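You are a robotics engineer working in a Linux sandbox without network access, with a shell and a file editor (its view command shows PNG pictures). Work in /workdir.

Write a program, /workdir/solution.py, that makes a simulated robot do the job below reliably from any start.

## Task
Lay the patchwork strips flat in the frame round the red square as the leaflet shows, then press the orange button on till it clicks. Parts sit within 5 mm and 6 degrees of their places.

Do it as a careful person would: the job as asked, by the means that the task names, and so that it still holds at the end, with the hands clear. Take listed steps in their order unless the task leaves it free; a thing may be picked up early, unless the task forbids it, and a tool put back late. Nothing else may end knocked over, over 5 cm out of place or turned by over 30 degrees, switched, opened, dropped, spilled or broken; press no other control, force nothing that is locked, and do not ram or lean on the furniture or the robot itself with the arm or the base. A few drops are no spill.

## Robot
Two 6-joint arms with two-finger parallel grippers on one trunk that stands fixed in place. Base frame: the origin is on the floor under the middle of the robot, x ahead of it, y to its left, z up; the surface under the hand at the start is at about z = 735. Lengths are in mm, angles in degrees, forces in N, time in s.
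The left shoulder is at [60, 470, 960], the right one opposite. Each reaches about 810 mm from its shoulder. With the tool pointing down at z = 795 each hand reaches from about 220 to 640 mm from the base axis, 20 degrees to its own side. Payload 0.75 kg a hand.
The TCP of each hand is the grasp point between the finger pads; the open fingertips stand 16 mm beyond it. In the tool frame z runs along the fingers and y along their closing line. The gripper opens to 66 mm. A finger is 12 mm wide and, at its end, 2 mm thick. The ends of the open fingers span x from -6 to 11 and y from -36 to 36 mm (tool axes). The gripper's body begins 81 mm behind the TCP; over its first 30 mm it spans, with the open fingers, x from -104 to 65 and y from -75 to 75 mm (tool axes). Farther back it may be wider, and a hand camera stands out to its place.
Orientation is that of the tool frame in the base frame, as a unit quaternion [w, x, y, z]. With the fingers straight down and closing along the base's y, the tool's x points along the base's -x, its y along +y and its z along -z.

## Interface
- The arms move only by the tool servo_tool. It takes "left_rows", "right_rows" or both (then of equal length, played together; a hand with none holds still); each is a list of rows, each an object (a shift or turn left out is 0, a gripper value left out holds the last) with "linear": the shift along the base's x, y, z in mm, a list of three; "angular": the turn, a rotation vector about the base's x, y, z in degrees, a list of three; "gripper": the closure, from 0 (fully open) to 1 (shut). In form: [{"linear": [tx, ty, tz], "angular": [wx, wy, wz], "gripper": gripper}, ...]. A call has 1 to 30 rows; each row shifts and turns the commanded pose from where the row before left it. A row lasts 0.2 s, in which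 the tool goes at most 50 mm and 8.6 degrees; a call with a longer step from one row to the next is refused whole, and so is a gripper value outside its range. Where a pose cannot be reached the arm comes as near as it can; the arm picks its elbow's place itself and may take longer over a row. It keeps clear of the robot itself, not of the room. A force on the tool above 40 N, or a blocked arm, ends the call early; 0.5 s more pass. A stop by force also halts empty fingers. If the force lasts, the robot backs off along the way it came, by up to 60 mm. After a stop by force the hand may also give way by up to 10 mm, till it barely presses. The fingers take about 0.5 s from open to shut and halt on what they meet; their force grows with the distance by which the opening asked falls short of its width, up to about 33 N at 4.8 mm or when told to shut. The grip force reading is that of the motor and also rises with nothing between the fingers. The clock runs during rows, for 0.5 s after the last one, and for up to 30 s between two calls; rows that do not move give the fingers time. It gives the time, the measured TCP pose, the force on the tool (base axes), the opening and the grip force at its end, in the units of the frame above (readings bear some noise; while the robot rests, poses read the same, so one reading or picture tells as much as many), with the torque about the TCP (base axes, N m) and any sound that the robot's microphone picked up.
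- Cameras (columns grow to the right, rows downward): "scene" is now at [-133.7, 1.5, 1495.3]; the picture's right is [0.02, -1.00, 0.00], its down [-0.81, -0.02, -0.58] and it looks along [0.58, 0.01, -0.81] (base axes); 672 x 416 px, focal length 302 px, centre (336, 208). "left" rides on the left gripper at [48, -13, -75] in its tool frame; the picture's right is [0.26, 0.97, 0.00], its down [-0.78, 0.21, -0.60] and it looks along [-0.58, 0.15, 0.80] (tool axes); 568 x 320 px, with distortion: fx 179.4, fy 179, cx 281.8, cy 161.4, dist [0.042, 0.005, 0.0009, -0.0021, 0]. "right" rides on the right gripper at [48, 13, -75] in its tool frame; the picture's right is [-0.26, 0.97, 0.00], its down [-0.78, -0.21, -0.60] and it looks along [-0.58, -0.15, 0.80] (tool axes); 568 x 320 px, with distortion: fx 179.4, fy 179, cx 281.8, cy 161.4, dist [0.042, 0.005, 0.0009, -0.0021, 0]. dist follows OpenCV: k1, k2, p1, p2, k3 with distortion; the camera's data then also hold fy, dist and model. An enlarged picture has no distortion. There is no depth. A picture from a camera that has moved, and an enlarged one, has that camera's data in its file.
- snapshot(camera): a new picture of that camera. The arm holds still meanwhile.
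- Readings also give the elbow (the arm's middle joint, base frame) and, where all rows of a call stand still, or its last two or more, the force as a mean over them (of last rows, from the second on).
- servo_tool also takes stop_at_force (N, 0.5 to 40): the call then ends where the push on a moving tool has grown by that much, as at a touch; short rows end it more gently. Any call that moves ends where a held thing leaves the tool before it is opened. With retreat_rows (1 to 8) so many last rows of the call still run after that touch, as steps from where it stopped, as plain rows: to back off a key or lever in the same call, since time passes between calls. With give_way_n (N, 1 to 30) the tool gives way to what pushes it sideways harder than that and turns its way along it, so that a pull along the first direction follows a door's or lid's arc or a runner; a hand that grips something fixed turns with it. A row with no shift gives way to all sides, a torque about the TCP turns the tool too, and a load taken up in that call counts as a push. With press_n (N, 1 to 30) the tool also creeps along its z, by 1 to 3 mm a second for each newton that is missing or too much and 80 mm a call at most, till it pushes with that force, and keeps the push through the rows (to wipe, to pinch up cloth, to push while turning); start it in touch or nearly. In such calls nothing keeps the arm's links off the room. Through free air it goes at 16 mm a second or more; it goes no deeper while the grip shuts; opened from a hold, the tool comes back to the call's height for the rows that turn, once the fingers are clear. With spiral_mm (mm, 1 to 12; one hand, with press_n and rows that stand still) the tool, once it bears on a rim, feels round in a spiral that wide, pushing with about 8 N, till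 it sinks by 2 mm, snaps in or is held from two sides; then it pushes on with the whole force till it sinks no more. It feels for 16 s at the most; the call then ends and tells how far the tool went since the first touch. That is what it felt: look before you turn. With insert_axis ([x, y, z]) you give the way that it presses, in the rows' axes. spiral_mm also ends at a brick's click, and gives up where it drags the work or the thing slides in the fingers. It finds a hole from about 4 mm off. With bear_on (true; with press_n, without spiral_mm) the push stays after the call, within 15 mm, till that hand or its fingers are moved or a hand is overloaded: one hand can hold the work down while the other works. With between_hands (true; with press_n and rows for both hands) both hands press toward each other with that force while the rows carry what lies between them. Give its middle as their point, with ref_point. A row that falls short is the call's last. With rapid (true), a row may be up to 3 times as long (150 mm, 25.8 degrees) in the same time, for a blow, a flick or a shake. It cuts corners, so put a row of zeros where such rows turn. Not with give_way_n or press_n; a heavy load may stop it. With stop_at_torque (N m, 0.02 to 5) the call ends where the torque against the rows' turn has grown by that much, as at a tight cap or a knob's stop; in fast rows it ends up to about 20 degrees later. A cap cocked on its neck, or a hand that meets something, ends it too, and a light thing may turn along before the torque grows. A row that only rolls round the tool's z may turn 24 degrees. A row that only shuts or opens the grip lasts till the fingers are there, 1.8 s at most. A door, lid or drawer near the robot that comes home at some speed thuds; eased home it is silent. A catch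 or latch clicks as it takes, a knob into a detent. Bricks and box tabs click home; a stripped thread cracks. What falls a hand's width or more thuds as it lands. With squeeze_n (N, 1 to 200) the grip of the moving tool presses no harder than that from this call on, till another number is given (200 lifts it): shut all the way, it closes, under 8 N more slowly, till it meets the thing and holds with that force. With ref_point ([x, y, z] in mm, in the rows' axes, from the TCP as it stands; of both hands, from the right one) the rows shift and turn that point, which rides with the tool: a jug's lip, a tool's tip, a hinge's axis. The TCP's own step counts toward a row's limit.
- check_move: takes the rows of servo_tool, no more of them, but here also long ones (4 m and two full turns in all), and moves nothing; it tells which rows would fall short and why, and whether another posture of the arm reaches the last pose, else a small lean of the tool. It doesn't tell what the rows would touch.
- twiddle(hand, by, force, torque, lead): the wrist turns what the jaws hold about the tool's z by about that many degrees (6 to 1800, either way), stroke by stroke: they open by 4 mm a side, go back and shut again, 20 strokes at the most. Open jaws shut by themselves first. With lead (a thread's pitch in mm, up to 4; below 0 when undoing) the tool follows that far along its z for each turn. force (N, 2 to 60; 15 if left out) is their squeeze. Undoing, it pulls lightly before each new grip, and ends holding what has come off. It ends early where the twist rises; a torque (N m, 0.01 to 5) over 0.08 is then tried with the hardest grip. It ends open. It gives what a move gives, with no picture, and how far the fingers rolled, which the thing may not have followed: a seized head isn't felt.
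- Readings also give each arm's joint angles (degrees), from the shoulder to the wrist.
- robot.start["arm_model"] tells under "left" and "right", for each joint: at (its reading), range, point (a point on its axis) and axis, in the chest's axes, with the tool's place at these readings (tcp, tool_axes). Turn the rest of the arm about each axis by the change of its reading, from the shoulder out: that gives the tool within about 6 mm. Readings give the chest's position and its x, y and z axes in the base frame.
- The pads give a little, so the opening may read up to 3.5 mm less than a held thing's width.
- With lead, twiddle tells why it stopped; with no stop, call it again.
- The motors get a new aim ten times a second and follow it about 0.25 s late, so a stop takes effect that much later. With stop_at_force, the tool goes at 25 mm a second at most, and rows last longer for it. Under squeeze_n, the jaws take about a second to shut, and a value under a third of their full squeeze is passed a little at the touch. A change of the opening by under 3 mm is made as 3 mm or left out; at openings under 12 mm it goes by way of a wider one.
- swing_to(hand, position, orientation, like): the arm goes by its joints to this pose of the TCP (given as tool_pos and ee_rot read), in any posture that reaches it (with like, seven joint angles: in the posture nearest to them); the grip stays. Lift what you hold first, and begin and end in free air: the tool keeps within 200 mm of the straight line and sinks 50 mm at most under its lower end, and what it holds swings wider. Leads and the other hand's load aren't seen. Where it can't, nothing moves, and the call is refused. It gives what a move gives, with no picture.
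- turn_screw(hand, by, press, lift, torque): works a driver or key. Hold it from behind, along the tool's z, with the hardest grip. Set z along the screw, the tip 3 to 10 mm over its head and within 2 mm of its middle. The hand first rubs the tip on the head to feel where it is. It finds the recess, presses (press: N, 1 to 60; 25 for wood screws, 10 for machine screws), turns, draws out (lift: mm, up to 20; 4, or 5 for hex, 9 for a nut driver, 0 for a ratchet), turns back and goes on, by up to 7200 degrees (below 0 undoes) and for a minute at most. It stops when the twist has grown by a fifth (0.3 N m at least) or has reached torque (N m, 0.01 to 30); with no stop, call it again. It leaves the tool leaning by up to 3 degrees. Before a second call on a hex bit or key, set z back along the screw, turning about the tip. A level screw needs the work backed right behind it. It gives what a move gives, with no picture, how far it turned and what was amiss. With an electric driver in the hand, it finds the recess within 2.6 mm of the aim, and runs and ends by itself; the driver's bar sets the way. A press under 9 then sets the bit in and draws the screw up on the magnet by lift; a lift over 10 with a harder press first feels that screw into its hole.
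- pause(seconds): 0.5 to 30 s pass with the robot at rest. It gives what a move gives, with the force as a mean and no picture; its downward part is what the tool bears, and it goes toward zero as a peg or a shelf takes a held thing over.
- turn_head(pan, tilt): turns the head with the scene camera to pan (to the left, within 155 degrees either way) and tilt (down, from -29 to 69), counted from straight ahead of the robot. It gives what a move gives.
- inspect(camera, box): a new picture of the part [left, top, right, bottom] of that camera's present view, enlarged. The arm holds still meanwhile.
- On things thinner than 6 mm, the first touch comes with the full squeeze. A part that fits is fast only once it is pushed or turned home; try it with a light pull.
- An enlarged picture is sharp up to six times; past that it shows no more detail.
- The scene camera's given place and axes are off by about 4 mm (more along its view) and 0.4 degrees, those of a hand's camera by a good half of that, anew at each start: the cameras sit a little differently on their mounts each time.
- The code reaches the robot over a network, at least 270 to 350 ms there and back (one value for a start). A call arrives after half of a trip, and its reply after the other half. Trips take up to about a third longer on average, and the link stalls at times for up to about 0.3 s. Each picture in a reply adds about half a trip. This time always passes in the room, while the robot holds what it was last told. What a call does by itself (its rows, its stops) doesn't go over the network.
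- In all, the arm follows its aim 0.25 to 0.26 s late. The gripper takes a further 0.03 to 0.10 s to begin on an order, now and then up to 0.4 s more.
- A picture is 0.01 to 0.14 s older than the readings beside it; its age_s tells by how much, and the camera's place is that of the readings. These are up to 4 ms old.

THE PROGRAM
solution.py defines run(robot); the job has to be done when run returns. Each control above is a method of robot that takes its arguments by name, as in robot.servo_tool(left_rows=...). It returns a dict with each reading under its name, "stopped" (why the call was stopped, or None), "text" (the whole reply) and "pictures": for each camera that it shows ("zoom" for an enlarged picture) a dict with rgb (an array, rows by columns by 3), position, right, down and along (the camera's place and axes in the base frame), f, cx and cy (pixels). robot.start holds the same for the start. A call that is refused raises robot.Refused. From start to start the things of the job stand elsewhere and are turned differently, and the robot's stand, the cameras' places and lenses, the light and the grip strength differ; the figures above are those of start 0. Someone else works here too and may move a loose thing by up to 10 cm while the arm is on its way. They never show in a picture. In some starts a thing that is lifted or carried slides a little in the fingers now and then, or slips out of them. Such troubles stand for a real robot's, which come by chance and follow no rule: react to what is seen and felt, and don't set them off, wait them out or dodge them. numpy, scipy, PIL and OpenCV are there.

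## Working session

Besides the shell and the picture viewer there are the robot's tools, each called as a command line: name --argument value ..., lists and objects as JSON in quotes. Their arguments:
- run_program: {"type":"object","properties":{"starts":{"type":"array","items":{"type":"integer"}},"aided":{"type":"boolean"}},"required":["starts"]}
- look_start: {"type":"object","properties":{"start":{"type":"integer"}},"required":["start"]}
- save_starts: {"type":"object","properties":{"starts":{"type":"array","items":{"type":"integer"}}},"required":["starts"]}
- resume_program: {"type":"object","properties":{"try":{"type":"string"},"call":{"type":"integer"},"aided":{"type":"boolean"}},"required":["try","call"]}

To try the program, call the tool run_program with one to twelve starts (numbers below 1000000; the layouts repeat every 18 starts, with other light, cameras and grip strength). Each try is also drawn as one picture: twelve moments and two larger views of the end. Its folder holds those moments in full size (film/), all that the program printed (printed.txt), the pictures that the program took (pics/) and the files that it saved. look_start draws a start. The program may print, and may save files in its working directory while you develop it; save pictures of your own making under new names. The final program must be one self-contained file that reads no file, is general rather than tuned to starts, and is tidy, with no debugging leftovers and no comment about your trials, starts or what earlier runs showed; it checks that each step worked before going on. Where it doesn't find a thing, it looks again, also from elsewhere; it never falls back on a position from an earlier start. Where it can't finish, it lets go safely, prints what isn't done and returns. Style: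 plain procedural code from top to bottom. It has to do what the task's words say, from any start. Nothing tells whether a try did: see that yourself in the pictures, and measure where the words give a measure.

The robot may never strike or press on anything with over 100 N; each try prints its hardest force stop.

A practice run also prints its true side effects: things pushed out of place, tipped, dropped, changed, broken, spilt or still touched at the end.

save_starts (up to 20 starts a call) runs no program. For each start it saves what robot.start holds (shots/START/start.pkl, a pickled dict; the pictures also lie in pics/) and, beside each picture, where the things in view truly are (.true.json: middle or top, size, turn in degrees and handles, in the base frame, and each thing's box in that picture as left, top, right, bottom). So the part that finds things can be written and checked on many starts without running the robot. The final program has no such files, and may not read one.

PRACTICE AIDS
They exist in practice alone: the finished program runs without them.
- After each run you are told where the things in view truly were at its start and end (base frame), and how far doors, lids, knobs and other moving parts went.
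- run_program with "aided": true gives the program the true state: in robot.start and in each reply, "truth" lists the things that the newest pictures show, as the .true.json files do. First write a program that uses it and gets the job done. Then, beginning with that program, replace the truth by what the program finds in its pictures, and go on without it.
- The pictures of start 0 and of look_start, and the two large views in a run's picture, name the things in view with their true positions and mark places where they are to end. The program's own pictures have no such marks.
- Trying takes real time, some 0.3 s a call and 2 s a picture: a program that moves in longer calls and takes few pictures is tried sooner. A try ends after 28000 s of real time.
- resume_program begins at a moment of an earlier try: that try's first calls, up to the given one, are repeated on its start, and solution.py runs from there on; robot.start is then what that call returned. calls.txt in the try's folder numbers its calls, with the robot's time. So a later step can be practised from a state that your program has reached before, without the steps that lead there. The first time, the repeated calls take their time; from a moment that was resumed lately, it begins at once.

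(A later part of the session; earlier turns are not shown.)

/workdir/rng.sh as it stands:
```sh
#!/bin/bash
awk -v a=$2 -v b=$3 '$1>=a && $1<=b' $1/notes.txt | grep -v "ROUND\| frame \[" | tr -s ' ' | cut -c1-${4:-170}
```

```bash
cd /workdir && ./rng.sh runs/029_start30 692 738 150 | grep -v travel; for r in runs/02[6-9]_*; do grep -B1 "does not look as" $r/notes.txt | grep " look \[" | tr -s ' ' | cut -c1-100 | sed "s|^|${r:5} |"; done
```

```text
692 PLAN purple 120 mm strip right mat cost 11.7 direct 31.46 grip [15. 0. 0.] slant 8 roll 0 [ 498.6 -281. ]
695 look [ 2.3 -2.1 0.4 -0.8 -0.9 -0.5] marks 0.83/80 fing 0.66/19 piece 0.90/26 0.97/19 g 1 [0.94, 0.93, 0.48] [ 0.1 0.3 -0. 0.2 0. 0. ] ERR [-1.3 0.
696 miss [ 1.4 -2.5 1.2 -0.1 -0.4 -0.2] -0.3
697 miss [-0. 0.2 -0.1 0.1 -0.1 0.1] 0.2
699 look [ 0.2 -0.6 0.7 -0.1 -0.1 -0.2] marks 0.79/46 fing 0.57/19 piece 0.84/25 0.98/15 g 1 [0.94, 0.89, 0.58] [-0.1 0. 0.1 0.1 0. -0.1] ERR [-1.4 0.
699 ROOM -0.52
700 miss [ 2.7 1.6 11.1 0.7 -0.7 0.4] 7.1
701 miss [ 3. 1.8 11. 0.7 -0.9 0.3] 10.6
702 SETBACK the hand has come down on something
707 found purple 120 mm strip [ 481. -186.7 749. ] True 0.78 [1.2] ERR [-1.3 -0.3 0. ] yaw -0.1 tilt 0/0
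707 SHOVE purple 120 mm strip [1. 0.1 0. ] 30.0
707 STAND right [ 447.1 -189. 766. 3.9 0. 0. ] 0.0
710 look [-0.2 0.2 -0.7 -0.1 -0.6 0. ] marks 0.84/242 fing 0.00/0
711 miss [ 0. -0.7 -1.3 -0.2 0. 0.1] -1.6
713 look [ 0.3 -0.1 -0. -0. -0.1 -0.1] marks 0.85/206 fing 0.00/0
714 miss [-1.2 -0.6 -1.4 -0.1 0.1 -0.2] 0.1
715 miss [ 0.1 0.5 0.1 -0.1 -0. -0.1] -1.1
716 miss [-1.1 0.5 0.3 0.1 0. 0. ] 0.3
717 miss [-0.9 -0.6 -2. -0.1 0.1 0.1] -0.9
722 found purple 120 mm strip [ 510.5 -184.5 749. ] True 0.75 [1.2] ERR [-0.9 -0.1 0. ] yaw 0.5 tilt 0/0
722 PLAN purple 120 mm strip right frame cost 1.77 direct 1.77 grip [ 34.1 0. -21. ] slant 0 roll 0 [412.4 -12.5]
725 look [-1.1 1.1 1.9 0.8 -0.1 1.4] marks 0.81/24 fing 0.88/12 piece 0.95/19 0.98/14 g 1 [0.98, 0.96, 0.62] [-0.1 0.3 0. 0. 0. -0.1] ERR [-1. 0.1 0. 
726 miss [ 0.4 1. -0. 0. -0.1 0.1] -0.9
728 look [-0.5 -0.1 0.1 0.2 -0. 0.1] marks 0.65/23 fing 0.76/8 piece 0.91/18 0.96/14 g 1 [0.94, 0.93, 0.61] [-0.1 -0.1 -0. 0.2 0. -0.1] ERR [-1.1 0. -
729 miss [ 0.6 1.6 -0.1 0.5 -0.5 0.2] 0.4
730 miss [ 0.5 0.7 -0.1 0.4 -0.4 -0.3] -1.6
731 shut 18.5 depth 6.67
733 STOPPED stopped in row 5 (right hand): the held thing left the tool; the commanded pose is now the measured one
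733 SHORT []
733 SETBACK stopped in row 5 (right hand): the held thing left the tool; the commanded pose is now the measured one
738 found purple 120 mm strip [ 485.9 -114.8 760.3] False 0.72 [0.7 1.1] ERR [ 9.6 -2.4 -11.7] yaw -1.2 tilt 9/0
738 PLAN purple 120 mm strip right mat cost 5.1 direct inf grip [13.4 0. -7. ] slant 0 roll 0 [ 515.1 -282.5]
026_start28 510 look [-4.1 -2.6 -0.6 -0.9 -0.3 -0.4] marks 0.32/2 fing 0.00/0 piece 0.80/15 0.49/12 g 0 [0.66, 0
026_start29 716 look [-2.7 2.1 -1.8 -0.1 0.1 -0.2] marks 0.37/8 fing 0.23/6 piece 0.85/39 0.79/40 g 2 [0.82, 0.5
027_start223 735 look [-0.4 0. -0.3 0. 0.3 -0.1] marks 0.40/211 fing 0.61/12 piece 0.91/34 0.96/18 g 2 [0.95, 0.6
027_start223 769 look [-0.5 -1.5 -0.1 0. 0.2 -0.5] marks 0.38/261 fing 0.48/13 piece 0.64/37 0.71/48 g 2 [0.73, 0
027_start460 404 look [-8. -6.1 -2.6 -0.1 -0.5 -0.5] marks 0.40/2 fing 0.00/0 piece 0.70/16 0.77/14 g 0 [0.73, 0.
029_start30 553 look [ 2.6 1.6 -7. -4. 1.6 -0.6] marks 0.35/218 fing 0.05/27 piece 0.39/32 0.83/41 g 2 [0.7, 0.5
029_start30 561 look [ 4.8 0.9 -2.8 -1.3 1. -0.1] marks 0.36/226 fing 0.03/12 piece 0.55/32 0.85/41 g 2 [0.71, 0
029_start30 569 look [ 4.6 1. -3.5 -1. 1. -0.2] marks 0.36/221 fing 0.03/12 piece 0.47/32 0.82/41 g 2 [0.68, 0.5
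029_start30 577 look [ 2.1 0.8 -7.1 -3.9 1.9 -0.7] marks 0.33/225 fing 0.05/28 piece 0.41/32 0.86/41 g 2 [0.69, 
029_start30 585 look [ 1.9 1. -7.3 -3.7 1.8 -1. ] marks 0.32/227 fing 0.05/28 piece 0.39/32 0.84/41 g 2 [0.7, 0.
029_start30 1050 look [ 0.8 0. 14.4 -0. 1.1 -1.1] marks 0.31/259 fing 0.06/20 piece 0.71/25 0.60/46 g 0 [0.64, 0
029_start30 1121 look [-0.1 5.1 0.4 0.3 -0.1 -0.4] marks 0.47/255 fing 0.06/8 piece 0.79/39 0.80/49 g 2 [0.76, 0
```

```bash
cd /workdir && ls && wc src/* && cat src/g_hands.py
```

```text
H.pkl
S.pkl
W.pkl
WW.pkl
bak024
bak025
bak026
build.py
cases.py
dev.py
devhead.py
devtail.py
e1.py
ed.py
ends.py
exp
ident.py
kin.py
lays.py
lib.py
m.jpg
m.png
m2.png
mont.py
o1.txt
o2.txt
p30.py
pics
replay.py
rng.sh
rounds.py
runs
shots
show.sh
solution.py
src
start0
t1.py
t10.py
t11.py
t12.py
t13.py
t14.py
t15.py
t16.py
t17.py
t18.py
t19.py
t2.py
t20.py
t21.py
t22.py
t23.py
t24.py
t24b.py
t25.py
t26.py
t27.py
t28.py
t29.py
t3.py
t30.py
t31.py
t32.py
t33.py
t34.py
t34b.py
t35.py
t36.py
t37.py
t38.py
t39.py
t4.py
t40.py
t41.py
t42.py
t43.py
t44.py
t45.py
t46.py
t47.py
t48.py
t5.py
t6.py
t7.py
t8.py
t9.py
tab.py
  230  1231  9332 src/a_geometry.py
  202  1370 10554 src/b_fit.py
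  252  1798 13952 src/c_survey.py
  258  1704 12916 src/d_motion.py
  375  2376 19282 src/e_look.py
  169  1399 10286 src/f_plan.py
  365  2274 18348 src/g_hands.py
   95   448  3948 src/h_task.py
 1946 12600 98618 total

# ---------------------------------------------------------------- handling the pieces

CARRY_Z = MAT_Z + PIN_TOP + 15    # the underside of what is carried


def lowest_point(arm, tool):
    """The height of the fingers' ends, or of the underside of what they hold."""
    points = corners_of(arm["held"], arm["grip"]) if arm["held"] else finger_points(arm["opening"], [0])
    return apply(tool, points)[..., 2].min()


def raised(arm, tool, least=0.0):
    """The tool pose lifted to where it can travel, and by least at any rate."""
    return shift(z=max(CARRY_Z - lowest_point(arm, tool), least)) @ tool


def lift_hand(arm, least):
    """Raises the hand to where it can travel, as far as the arm will go."""
    goal = shift(z=max(CARRY_Z - lowest_point(arm, true_pose(arm)), least)) @ arm["read"]
    for _ in range(3):
        follow(arm, line(arm["read"], goal, 9))
        if goal[2, 3] - arm["read"][2, 3] < 8:
            return


def holds_something(arm):
    return arm["held"] is not None and arm["opening"] > 8


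def fingers_round(bodies, piece, plan, highest):
    """The tool pose for a take; beside other things the fingers may have to come down off centre, or stop short."""
    take, opening = resting(piece) @ plan["take"], plan["arm"]["opening"]
    play = opening / 2 - abs(corners_of(piece, inverse(take) @ piece["pose"])[:, 1]).max() - 3
    top = corners_of(piece, inverse(resting(piece)) @ piece["pose"])[:, 2].max()
    depth = top - apply(plan["take"], finger_points(0, [0]))[..., 2].min()
    tools = np.array([shift(*share * play * take[:2, 1], lift) @ take
                      for lift in np.arange(0, min(highest, depth - 2.4), 0.5) for share in (0, -0.5, 0.5, -1, 1)])
    fingers = np.array([finger_points(width, [0, 0.1, 0.2]) for width in (opening, WIDTH)]).reshape(-1, 3)
    room = clearance(points_at(tools, fingers), located(bodies, but=piece)).min(1)
    if room.max() < 0.7:
        note("  ROOM", room.max())  # dev
        piece["hemmed in"] = True
        if room.max() < -1.5 and piece["tries"] % 3:
            raise Setback(f"there is no room for the fingers at the {piece['name']}")
        room = clearance(points_at(tools, fingers), [bodies["mat"]]).min(1)
    return tools[np.argmax(room >= 0.7)]


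def reach_for(job, piece, plan):
    """Brings the open fingers down round a piece, looking twice on the way whether it lies as planned."""
    arm, bodies = plan["arm"], job["bodies"]
    to_lay, planned, seemed_flat = plan["base"] is bodies["frame"], resting(piece), piece["sure"]
    travel(job, arm, raised(arm, planned @ plan["take"], 35), opening_for(piece) + 14)
    for doubt in (2.0, 0.7):
        fit = look_at_lying(job, arm, piece, doubt, take_look(job, arm))
        turned = np.linalg.norm(twist_between(planned, resting(piece))[3:])
        easier = piece["laid"] or piece["sure"] and fit["support"] > 0.7 and not seemed_flat and piece["tries"] % 3
        if turned > 15 or quarter_roll(bodies, piece) != plan["roll"] or easier or to_lay and not piece["sure"]:
            raise Setback(f"the {piece['name']} lies otherwise than it seemed")
        if doubt > 1:
            go_straight(arm, shift(z=19) @ resting(piece) @ plan["take"], within=3, opening=opening_for(piece))
    tool = fingers_round(bodies, piece, plan, 2 if to_lay else 9)
    piece["stale"] = True
    go_straight(arm, tool, step=5, within=1.5 if to_lay or piece["turns"] > 2 else 2.5)


def take_up(job, piece, plan):
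    arm, bodies = plan["arm"], job["bodies"]
    reach_for(job, piece, plan)
    set_fingers(arm, 0)
    narrow = arm["opening"] < THICK + 0.7
    if piece["turns"] == 2 and arm["opening"] > THICK - 3 and narrow != bool(plan["roll"]):
        piece["felt on side"] = narrow
        set_fingers(arm, opening_for(piece))
        raise Setback(f"the {piece['name']} feels otherwise than it looked")
    piece.pop("felt on side", None)

    # The fingers centre the piece and square it up; only its place and pitch between them stay as they were.
    spin = turn(z=yaw_of(plan["take"] @ turn(z=90)) - 90)
    grip = inverse(true_pose(arm)) @ resting(piece) @ spin
    along = unit(grip[:3, 0] * [1, 0, 1])
    grip[:3] = np.c_[along, Y, np.cross(along, Y), grip[:3, 3] * [1, 0, 1]]
    arm.update(held=piece, grip=grip @ inverse(spin) @ turn(x=plan["roll"]))
    arm["refuge"] = piece["pose"] if plan["base"] is bodies["frame"] else plan["base"]["pose"] @ plan["end"]
    note("  shut", arm["opening"], "depth", corners_of(piece, piece["pose"])[:, 2].max() - apply(true_pose(arm), finger_points(20, [0]))[..., 2].min())  # dev
    piece.update(sure=False, laid=False)
    lift_hand(arm, 20)
    if not holds_something(arm):
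        raise Setback(f"the {piece['name']} is not in the fingers")
    piece["hemmed in"] = False


def tool_for(arm, plan, offset):
    """The tool pose that brings the held piece to its end, shifted by offset."""
    return shift(*offset) @ plan["base"]["pose"] @ plan["end"] @ inverse(arm["grip"])


def carry(job, plan, offset):
    arm = plan["arm"]
    travel(job, arm, raised(arm, tool_for(arm, plan, offset), 20))
    if not holds_something(arm):
        raise Setback(f"the {arm['held']['name']} slipped out")
    look_at_held(job, arm, 2.0)


def release(arm, gap=10.0):
    piece = arm["held"]
    piece["pose"] = true_pose(arm) @ arm["grip"]
    arm["held"] = None
    set_fingers(arm, arm["opening"] + gap)


def set_aside(job, piece, plan):
    """Sets the held piece down on a free spot; a strip that lay on its side is let go so that it falls flat."""
    arm = plan["arm"]
    carry(job, plan, 0 * Z)
    go_straight(arm, tool_for(arm, plan, 12 * Z), within=3)
    look_at_held(job, arm, 0.7)
    go_straight(arm, tool_for(arm, plan, (-2.5 if plan["roll"] else 0.5) * Z), step=4, free=False)
    dev_step(job, arm, piece, "down")  # dev
    release(arm)
    piece["rests"].append(piece["pose"][:3, 3])
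    if plan["roll"]:
        back = -unit(true_pose(arm)[:3, 2] * [1, 1, 0])
        go_straight(arm, shift(*20 * back + 2 * Z) @ true_pose(arm), step=5, free=False)
        piece["pose"] = flat_pose(job["bodies"], piece, piece["pose"]) @ shift(y=6 * np.sign(plan["roll"]))


def height_left(arm, plan):
    return (true_pose(arm) - tool_for(arm, plan, 0 * Z))[2, 3]


def lay_strip(job, piece, plan):
    """Lowers the held strip outside its place, slides it up against the others and lets it go."""
    arm, at_wall = plan["arm"], piece["ring"] == len(RINGS)
    gap = min((6 if at_wall else 11) + 1.5 * piece["tries"], 18)
    carry(job, plan, gap * place_of(job["bodies"], piece)[:3, 1])
    along, outward = place_of(job["bodies"], piece)[:3, :2].T
    # An end that is to lie against the frame's wall is kept a little away from it.
    ease = at_wall * inverse(piece["place"])[0, 3] / 6 * along
    go_straight(arm, tool_for(arm, plan, ease + gap * outward + (THICK + 4) * Z), within=2.5)
    look_at_held(job, arm, 0.7)
    fingers = apply(tool_for(arm, plan, 0 * Z), finger_points(WIDTH, [0]))[..., 2].min()
    height = np.clip(MAT_Z + FLOOR + THICK + 2 - fingers, WALL - FLOOR + 1 if at_wall else 6, 11)
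    go_straight(arm, tool_for(arm, plan, ease + gap * outward + height * Z), step=4, within=1.7)
    dev_step(job, arm, piece, "low %.1f" % height)  # dev
    if height_left(arm, plan) > height + 3:
        raise Setback(f"the {piece['name']} has come down on something")
    go_straight(arm, tool_for(arm, plan, ease - 3.5 * outward + height * Z), step=2, free=False)
    dev_step(job, arm, piece, "snug")  # dev
    stopped_at = twist_between(tool_for(arm, plan, 0 * Z), true_pose(arm))[:3] @ outward
    slack = np.clip(stopped_at, -1.5, 0.5) if at_wall else np.clip(stopped_at + 0.8, -0.7, 2)
    go_straight(arm, tool_for(arm, plan, ease + slack * outward + (height - 1) * Z), within=1.7, free=False)
    dev_step(job, arm, piece, "easy")  # dev
    release(arm, 6)
    dev_step(job, arm, piece, "free")  # dev
    piece["pose"] = place_of(job["bodies"], piece)


def find_pin(job, piece, plan):
    """Lowers the held square or button till the pin is in its hole; misses are followed by tries round about."""
    arm, is_square = plan["arm"], piece["ring"] == 0
    clear = PIN_TOP - piece["place"][2, 3] + piece["size"][2] / 2
    for attempt in range(8):
        spot = apply(turn(z=137 * attempt), 1.3 * np.sqrt(attempt) * X)
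        go_straight(arm, tool_for(arm, plan, spot + (clear + 6) * Z), step=5, within=3)
        look_at_held(job, arm, 0.7)
        line_up(arm, tool_for(arm, plan, spot + (clear - 2) * Z))
        dev_step(job, arm, piece, "over")  # dev
        bear_down(arm, 13)
        dev_step(job, arm, piece, "on")  # dev
        if is_square:
            go_straight(arm, shift(z=-10) @ true_pose(arm), step=2, free=False)
        if arm["clicks"] or height_left(arm, plan) < clear - (7 if is_square else 3):
            return
        go_straight(arm, shift(z=7) @ true_pose(arm), step=3, free=False)
    raise Setback(f"the {piece['name']} does not go onto the pin")


def press_till_click(arm, button):
    for force in (14, 19, 24, 29):
        if not arm["clicks"]:
            bear_down(arm, force)
            note("PRESS", force, arm["clicks"], arm["read"][:3, 3])  # dev
    button["clicked"] = arm["clicks"] > 0


def fit_on_pin(job, piece, plan):
    arm = plan["arm"]
    carry(job, plan, 0 * Z)
    arm["clicks"] = 0
    find_pin(job, piece, plan)
    if piece["ring"] == 0:
        go_straight(arm, shift(z=-height_left(arm, plan)) @ true_pose(arm), step=2, free=False)
    else:
        press_till_click(arm, piece)
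    dev_step(job, arm, piece, "home")  # dev
    release(arm)
    piece["pose"] = place_of(job["bodies"], piece)


def withdraw(job, arm):
    """Puts down what the hand still holds, and takes the arm out of the scene camera's way."""
    if holds_something(arm) and "refuge" in arm:
        back = arm.pop("refuge") @ inverse(arm["grip"])
        lift_hand(arm, 5)
        travel(job, arm, raised(arm, back, 20))
        go_straight(arm, shift(z=2) @ back, step=5, free=False)
    elif holds_something(arm):
        below = leaning_pose(job["bodies"], arm["held"], true_pose(arm) @ arm["grip"])
        fall = (below - true_pose(arm) @ arm["grip"])[2, 3] + 3
        follow(arm, line(arm["read"], shift(z=fall) @ arm["read"], 4), free=False)
    elif arm["held"]:
        arm["held"]["pose"], arm["held"] = None, None
    if arm["held"]:
        release(arm)
    if np.linalg.norm(twist_between(arm["read"], parking_pose(arm))[:3]) > 50:
        lift_hand(arm, 15)
        travel(job, arm, parking_pose(arm))


def look_after(job, arm, piece):
    """Lifts the hand off a piece, and looks how it and its neighbours in the frame have come to lie."""
    bodies, frame = job["bodies"], job["bodies"]["frame"]
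    piece.update(sure=False, laid=False)
    lift_hand(arm, 15)
    set_fingers(arm, 55)
    look, at_place = take_look(job, arm), near_place(bodies, piece, -1)
    if at_place:
        withdraw(job, arm)
        job["close"] = zoom(job, frame["pose"][:3, 3], 5.2)
        track_frame(job, job["close"], 0.85 * frame["usual support"])
    fit = look_at_lying(job, arm, piece, 0.7, look)
    piece["stale"] = fit["support"] < 0.6
    for other in pieces(bodies)[::-1]:
        if at_place and other is not piece and near_place(bodies, other):
            follow_laid(bodies, fit["views"], other)
    note("AFTER", piece["name"], piece["laid"], misfit(bodies, piece) if at_place else piece["sure"], fit["support"])  # dev


def move_piece(job, piece, frame_pose, keep_clear):
    plan = plan_move(job, piece, frame_pose, keep_clear)
    take_up(job, piece, plan)
    if plan["base"] is job["bodies"]["mat"]:
        set_aside(job, piece, plan)
    else:
        piece["hands"].append(plan["arm"]["name"])
        (lay_strip if piece["turns"] == 2 else fit_on_pin)(job, piece, plan)
    look_after(job, plan["arm"], piece)


def stances_at_edge(opening, depth):
    """Tool poses with the fingers' ends so deep against an edge that runs along y, to push it along x."""
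    stances = []
    for yaw in range(0, 360, 180 if opening else 45):
        for lean in range(-36, 43, 6):
            pose = turn(z=yaw) @ turn(y=-lean) @ DOWN
            fingers = apply(pose, finger_points(opening, np.linspace(0, 0.4, 15))).reshape(-1, 3)
            lowest = fingers[:, 2].min()
            front = fingers[fingers[:, 2] < lowest + max(depth - 1.5, 0.3), 0].max()
            stances.append(shift(-front, 0, -depth - lowest) @ pose)
    return np.array(stances)


def stand_by(job, edge, opening, depth, first, last):
    """Brings the handier arm's fingers to an edge in the frame's axes, for a stroke between two offsets from it.

    Returns the arm and its pose at the end of the stroke.
    """
    bodies, frame = job["bodies"], job["bodies"]["frame"]
    strokes = edge @ np.array([shift(*first), shift(*last)]) @ stances_at_edge(opening, depth)[:, None]
    leans = np.degrees(np.arccos(-strokes[:, 0, 2, 2].clip(-1, 1)))
    costs = np.array([pose_cost(arm, frame["pose"] @ strokes[:, 0], opening, located(bodies))
                      + pose_cost(arm, frame["pose"] @ strokes[:, 1], opening, [bodies["mat"], bodies["leaflet"]])
                      for arm in job["arms"]]) + (leans / 25) ** 2
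    if np.isinf(costs.min()):
        raise Setback("out of reach")
    a, k = np.unravel_index(costs.argmin(), costs.shape)
    arm, (start, end) = job["arms"][a], strokes[k]
    note("STAND", arm["name"], as_numbers(frame["pose"] @ end), costs.min())  # dev
    travel(job, arm, raised(arm, frame["pose"] @ start, 20), opening)
    locate_hand(job, arm, 2.0)
    go_straight(arm, shift(z=14) @ frame["pose"] @ start, within=2.5)
    locate_hand(job, arm, 0.7)
    go_straight(arm, frame["pose"] @ start, step=5, within=1.7)
    return arm, frame["pose"] @ end


def slide_frame(job, distance):
    """Draws the frame nearer, or pushes it away, by its near wall with two spread fingers."""
    frame = job["bodies"]["frame"]
    edge, depth = (shift(-OUTER, 0, WALL), 9) if distance > 0 else (shift(-INNER, 0, WALL) @ turn(z=180), 6.5)
    note("SLIDE", distance)  # dev
    arm, end = stand_by(job, edge, WIDEST, depth, -5 * X, abs(distance) * X)
    error = error_near(arm, arm["read"])
    # The drag holds the fingers back, and on a pull it would lift them over the wall; their aim allows for that.
    against = shift(9, 0, 0) if distance > 0 else shift(-10, 0, -6)
    frame["stuck"] = True
    follow(arm, [against @ pose for pose in line(arm["read"], moved(end, -error), 5)], free=False)
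    frame["stuck"] = False
    note("      slid", twist_between(moved(end, -error), arm["read"]), arm["force"])  # dev
    arm["sightings"].append((arm["read"], error))
    go_straight(arm, shift(*-4 * np.sign(distance) * frame["pose"][:3, 0] + 2 * Z) @ true_pose(arm), step=2)
    move_frame(job, frame["pose"] @ shift(distance))


def push_home(job, piece):
    """Pushes a strip that sticks out of its place by its side or its end, or presses down what stands proud."""
    bodies, (length, width, thick) = job["bodies"], piece["size"]
    out = misfit(bodies, piece)
    tipped = (inverse(place_of(bodies, piece)) @ piece["pose"])[0, 2]
    side = np.argmax(np.r_[out[:3], np.minimum(out[3], 2.5)])
    if side == piece.get("pushed") == 3:
        # What pressing has not brought down hangs on the frame's wall, by its raised end or by its side.
        side = 0 if abs(tipped) * length < 3 else 1 if tipped < 0 else 2
    piece["pushed"] = side
    note("PUSH", piece["name"], side, out)  # dev
    if side == 3:
        edge = piece["place"] @ shift(np.clip(-15 * tipped, -0.3, 0.3) * length, 0, thick / 2)
        arm, end = stand_by(job, edge, 0, 0, (out[3] + 5) * Z, -7 * Z)
    else:
        edge = piece["place"] @ turn(z=(-90, 180, 0)[side]) @ shift(-(length if side else width) / 2, 0, thick / 2)
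        opening = 0 if side else min(length - 20, WIDEST)
        depth = 9 if piece["ring"] < 3 else 5 if piece["sure"] else 3.5
        arm, end = stand_by(job, edge, opening, depth, -(max(out[side], 1) + 6) * X, (0.7 if side else 3.5) * X)
    start = true_pose(arm)
    dev_step(job, arm, piece, "ready")  # dev
    go_straight(arm, end, step=2, free=False)
    dev_step(job, arm, piece, "pushed")  # dev
    go_straight(arm, start, step=4, free=False)
    piece["pose"] = place_of(bodies, piece)
    look_after(job, arm, piece)


def shove(job, piece):
    """Pushes a piece that is hemmed in from behind, till there is room beside its front end."""
    bodies, (length, width, thick) = job["bodies"], piece["size"]
    others, random, options = located(bodies, but=piece), np.random.default_rng(piece["tries"]), []
    for yaw in np.arange(0, 360, 360 / piece["turns"]):
        edge = resting(piece) @ turn(z=yaw) @ shift(-length / 2, 0, thick / 2)
        edge = shift(*edge[:3, 3]) @ turn(z=yaw_of(edge))
        behind = clearance(apply(edge, corners([-9, -5, -7], [-4, 5, -6])), others).min()
        chance = 0.4 * piece["tries"] * random.random()
        for front in length + np.arange(20, 160, 10):
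            ahead = apply(edge, np.mgrid[length:front:5, -0.3 * width:0.3 * width:3j, -7:-6].reshape(3, -1).T)
            beside = clearance(apply(edge, corners([front - 28, -width, -7], [front, width, -6])), others).min()
            brink = apply(inverse(bodies["mat"]["pose"]), ahead)[:, 0].min() + MAT[0] / 2
            cost = 4 * ramp(behind, 1, -3) + 3 * ramp(beside, 2, -3) + (clearance(ahead, others) < 0).sum() / 4
            options.append((cost + 20 * ramp(brink, 15, 0) + front / 60 + chance, edge, front - length))
    _, edge, distance = min(options, key=lambda option: option[0])
    note("SHOVE", piece["name"], edge[:3, 0], distance)  # dev
    arm, end = stand_by(job, inverse(bodies["frame"]["pose"]) @ edge, 0, 7, -8 * X, distance * X)
    piece["stale"] = True
    go_straight(arm, end, step=4, free=False)
    go_straight(arm, shift(*-4 * edge[:3, 0]) @ true_pose(arm), step=2, free=False)


def press_home(job, button):
    """Presses with shut fingers on the button that sits on the pin but has not clicked."""
    arm, end = stand_by(job, button["place"] @ shift(z=button["size"][2] / 2), 0, 0, 11 * Z, 2 * Z)
    line_up(arm, end)
    arm["clicks"] = 0
    press_till_click(arm, button)
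    look_after(job, arm, button)
```

```bash
cd /workdir && cat src/h_task.py
```

```text
# ---------------------------------------------------------------- the job

MOST_TRIES = 16        # for any one piece, and for the frame
FARTHEST = "yellow 160 mm strip"


def in_place(bodies, piece):
    pinned = piece["turns"] > 2 and bodies["orange button"]["clicked"]
    return pinned or piece["laid"] and near_place(bodies, piece) and misfit(bodies, piece).max() < 5


def try_once_more(body):
    body["tries"] += 1
    return body["tries"] <= MOST_TRIES


def next_step(job):
    """Does what the table, as last seen, calls for; false when the job is done or cannot be done."""
    bodies, frame, button = job["bodies"], job["bodies"]["frame"], job["bodies"]["orange button"]
    todo = [piece for piece in pieces(bodies) if not in_place(bodies, piece)]
    begun = any(near_place(bodies, piece) for piece in pieces(bodies))
    goal = frame_goal(bodies)
    draw = (inverse(goal) @ frame["pose"])[0, 3]
    if draw < (40 if begun else 20) or in_place(bodies, bodies[FARTHEST]) or frame["tries"] >= MOST_TRIES / 2:
        goal, draw = frame["pose"], 0
    space = lane(frame["pose"], goal)
    in_way = [piece for piece in todo[0 if draw else 1:] if piece["pose"] is not None and not near_place(bodies, piece)
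              and clearance(corners_of(piece, piece["pose"]), [space]).min() < (6 if draw else -8)]
    askew = [piece for piece in todo if near_place(bodies, piece) and piece["turns"] == 2]
    back = (inverse(frame["pose"]) @ job.get("frame's place", frame["pose"]))[0, 3]
    body = (in_way or [frame] * bool(draw) or askew[::-1] or todo or [frame if button["clicked"] else button])[0]
    if not try_once_more(body):
        return False
    if body.pop("hemmed in", False) and body["pose"] is not None and not near_place(bodies, body):
        shove(job, body)
    elif in_way:
        move_piece(job, body, goal, [space])
    elif draw:
        job.setdefault("frame's place", frame["pose"])
        slide_frame(job, -draw)
    elif askew and (body["sure"] or body["ring"] == len(RINGS)) and body["tries"] % 6:
        push_home(job, body)
    elif todo and body["pose"] is None:
        body["tries"] += 3
        search_from_above(job, body)
    elif todo:
        move_piece(job, body, goal, [])
    elif not button["clicked"]:
        press_home(job, button)
    elif back > 15 and overhang(bodies) < OVERHANG + 7 and not frame.get("stuck"):
        slide_frame(job, back)
    else:
        return False
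    return True


def run(robot):
    arms = [make_arm(robot, "left", 1), make_arm(robot, "right", -1)]
    job = {"robot": robot, "bodies": make_bodies(), "arms": arms, "setbacks": 0}
    bodies = job["bodies"]
    DEV["job"] = job  # dev
    busy = True
    while busy and job["setbacks"] < 15:
        try:
            if bodies["leaflet"]["pose"] is None:
                for arm in arms:
                    follow(arm, line(arm["read"], parking_pose(arm), 40))
                first_look(job)
            for arm in arms:
                withdraw(job, arm)
            look_round(job)
            for arm in arms:
                if not arm["sightings"]:
                    calibrate(job, arm)
                    withdraw(job, arm)
            busy, job["setbacks"] = next_step(job), 0
        except (Setback, robot.Refused) as setback:
            print("Looking again:", setback)
            note("SETBACK", setback)  # dev
            job["setbacks"] += 1

    for arm in arms:
        try:
            withdraw(job, arm)
        except (Setback, robot.Refused) as setback:
            print(f"The {arm['name']} arm could not withdraw:", setback)

    left = [piece["name"] for piece in pieces(bodies) if not in_place(bodies, piece)]
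    if left:
        print("Not done. Not in place:", ", ".join(left))
    elif not bodies["orange button"]["clicked"]:
        print("Not done: the button has not clicked.")
    else:
        print("Done: the strips lie in the frame and the button has clicked on.")
```

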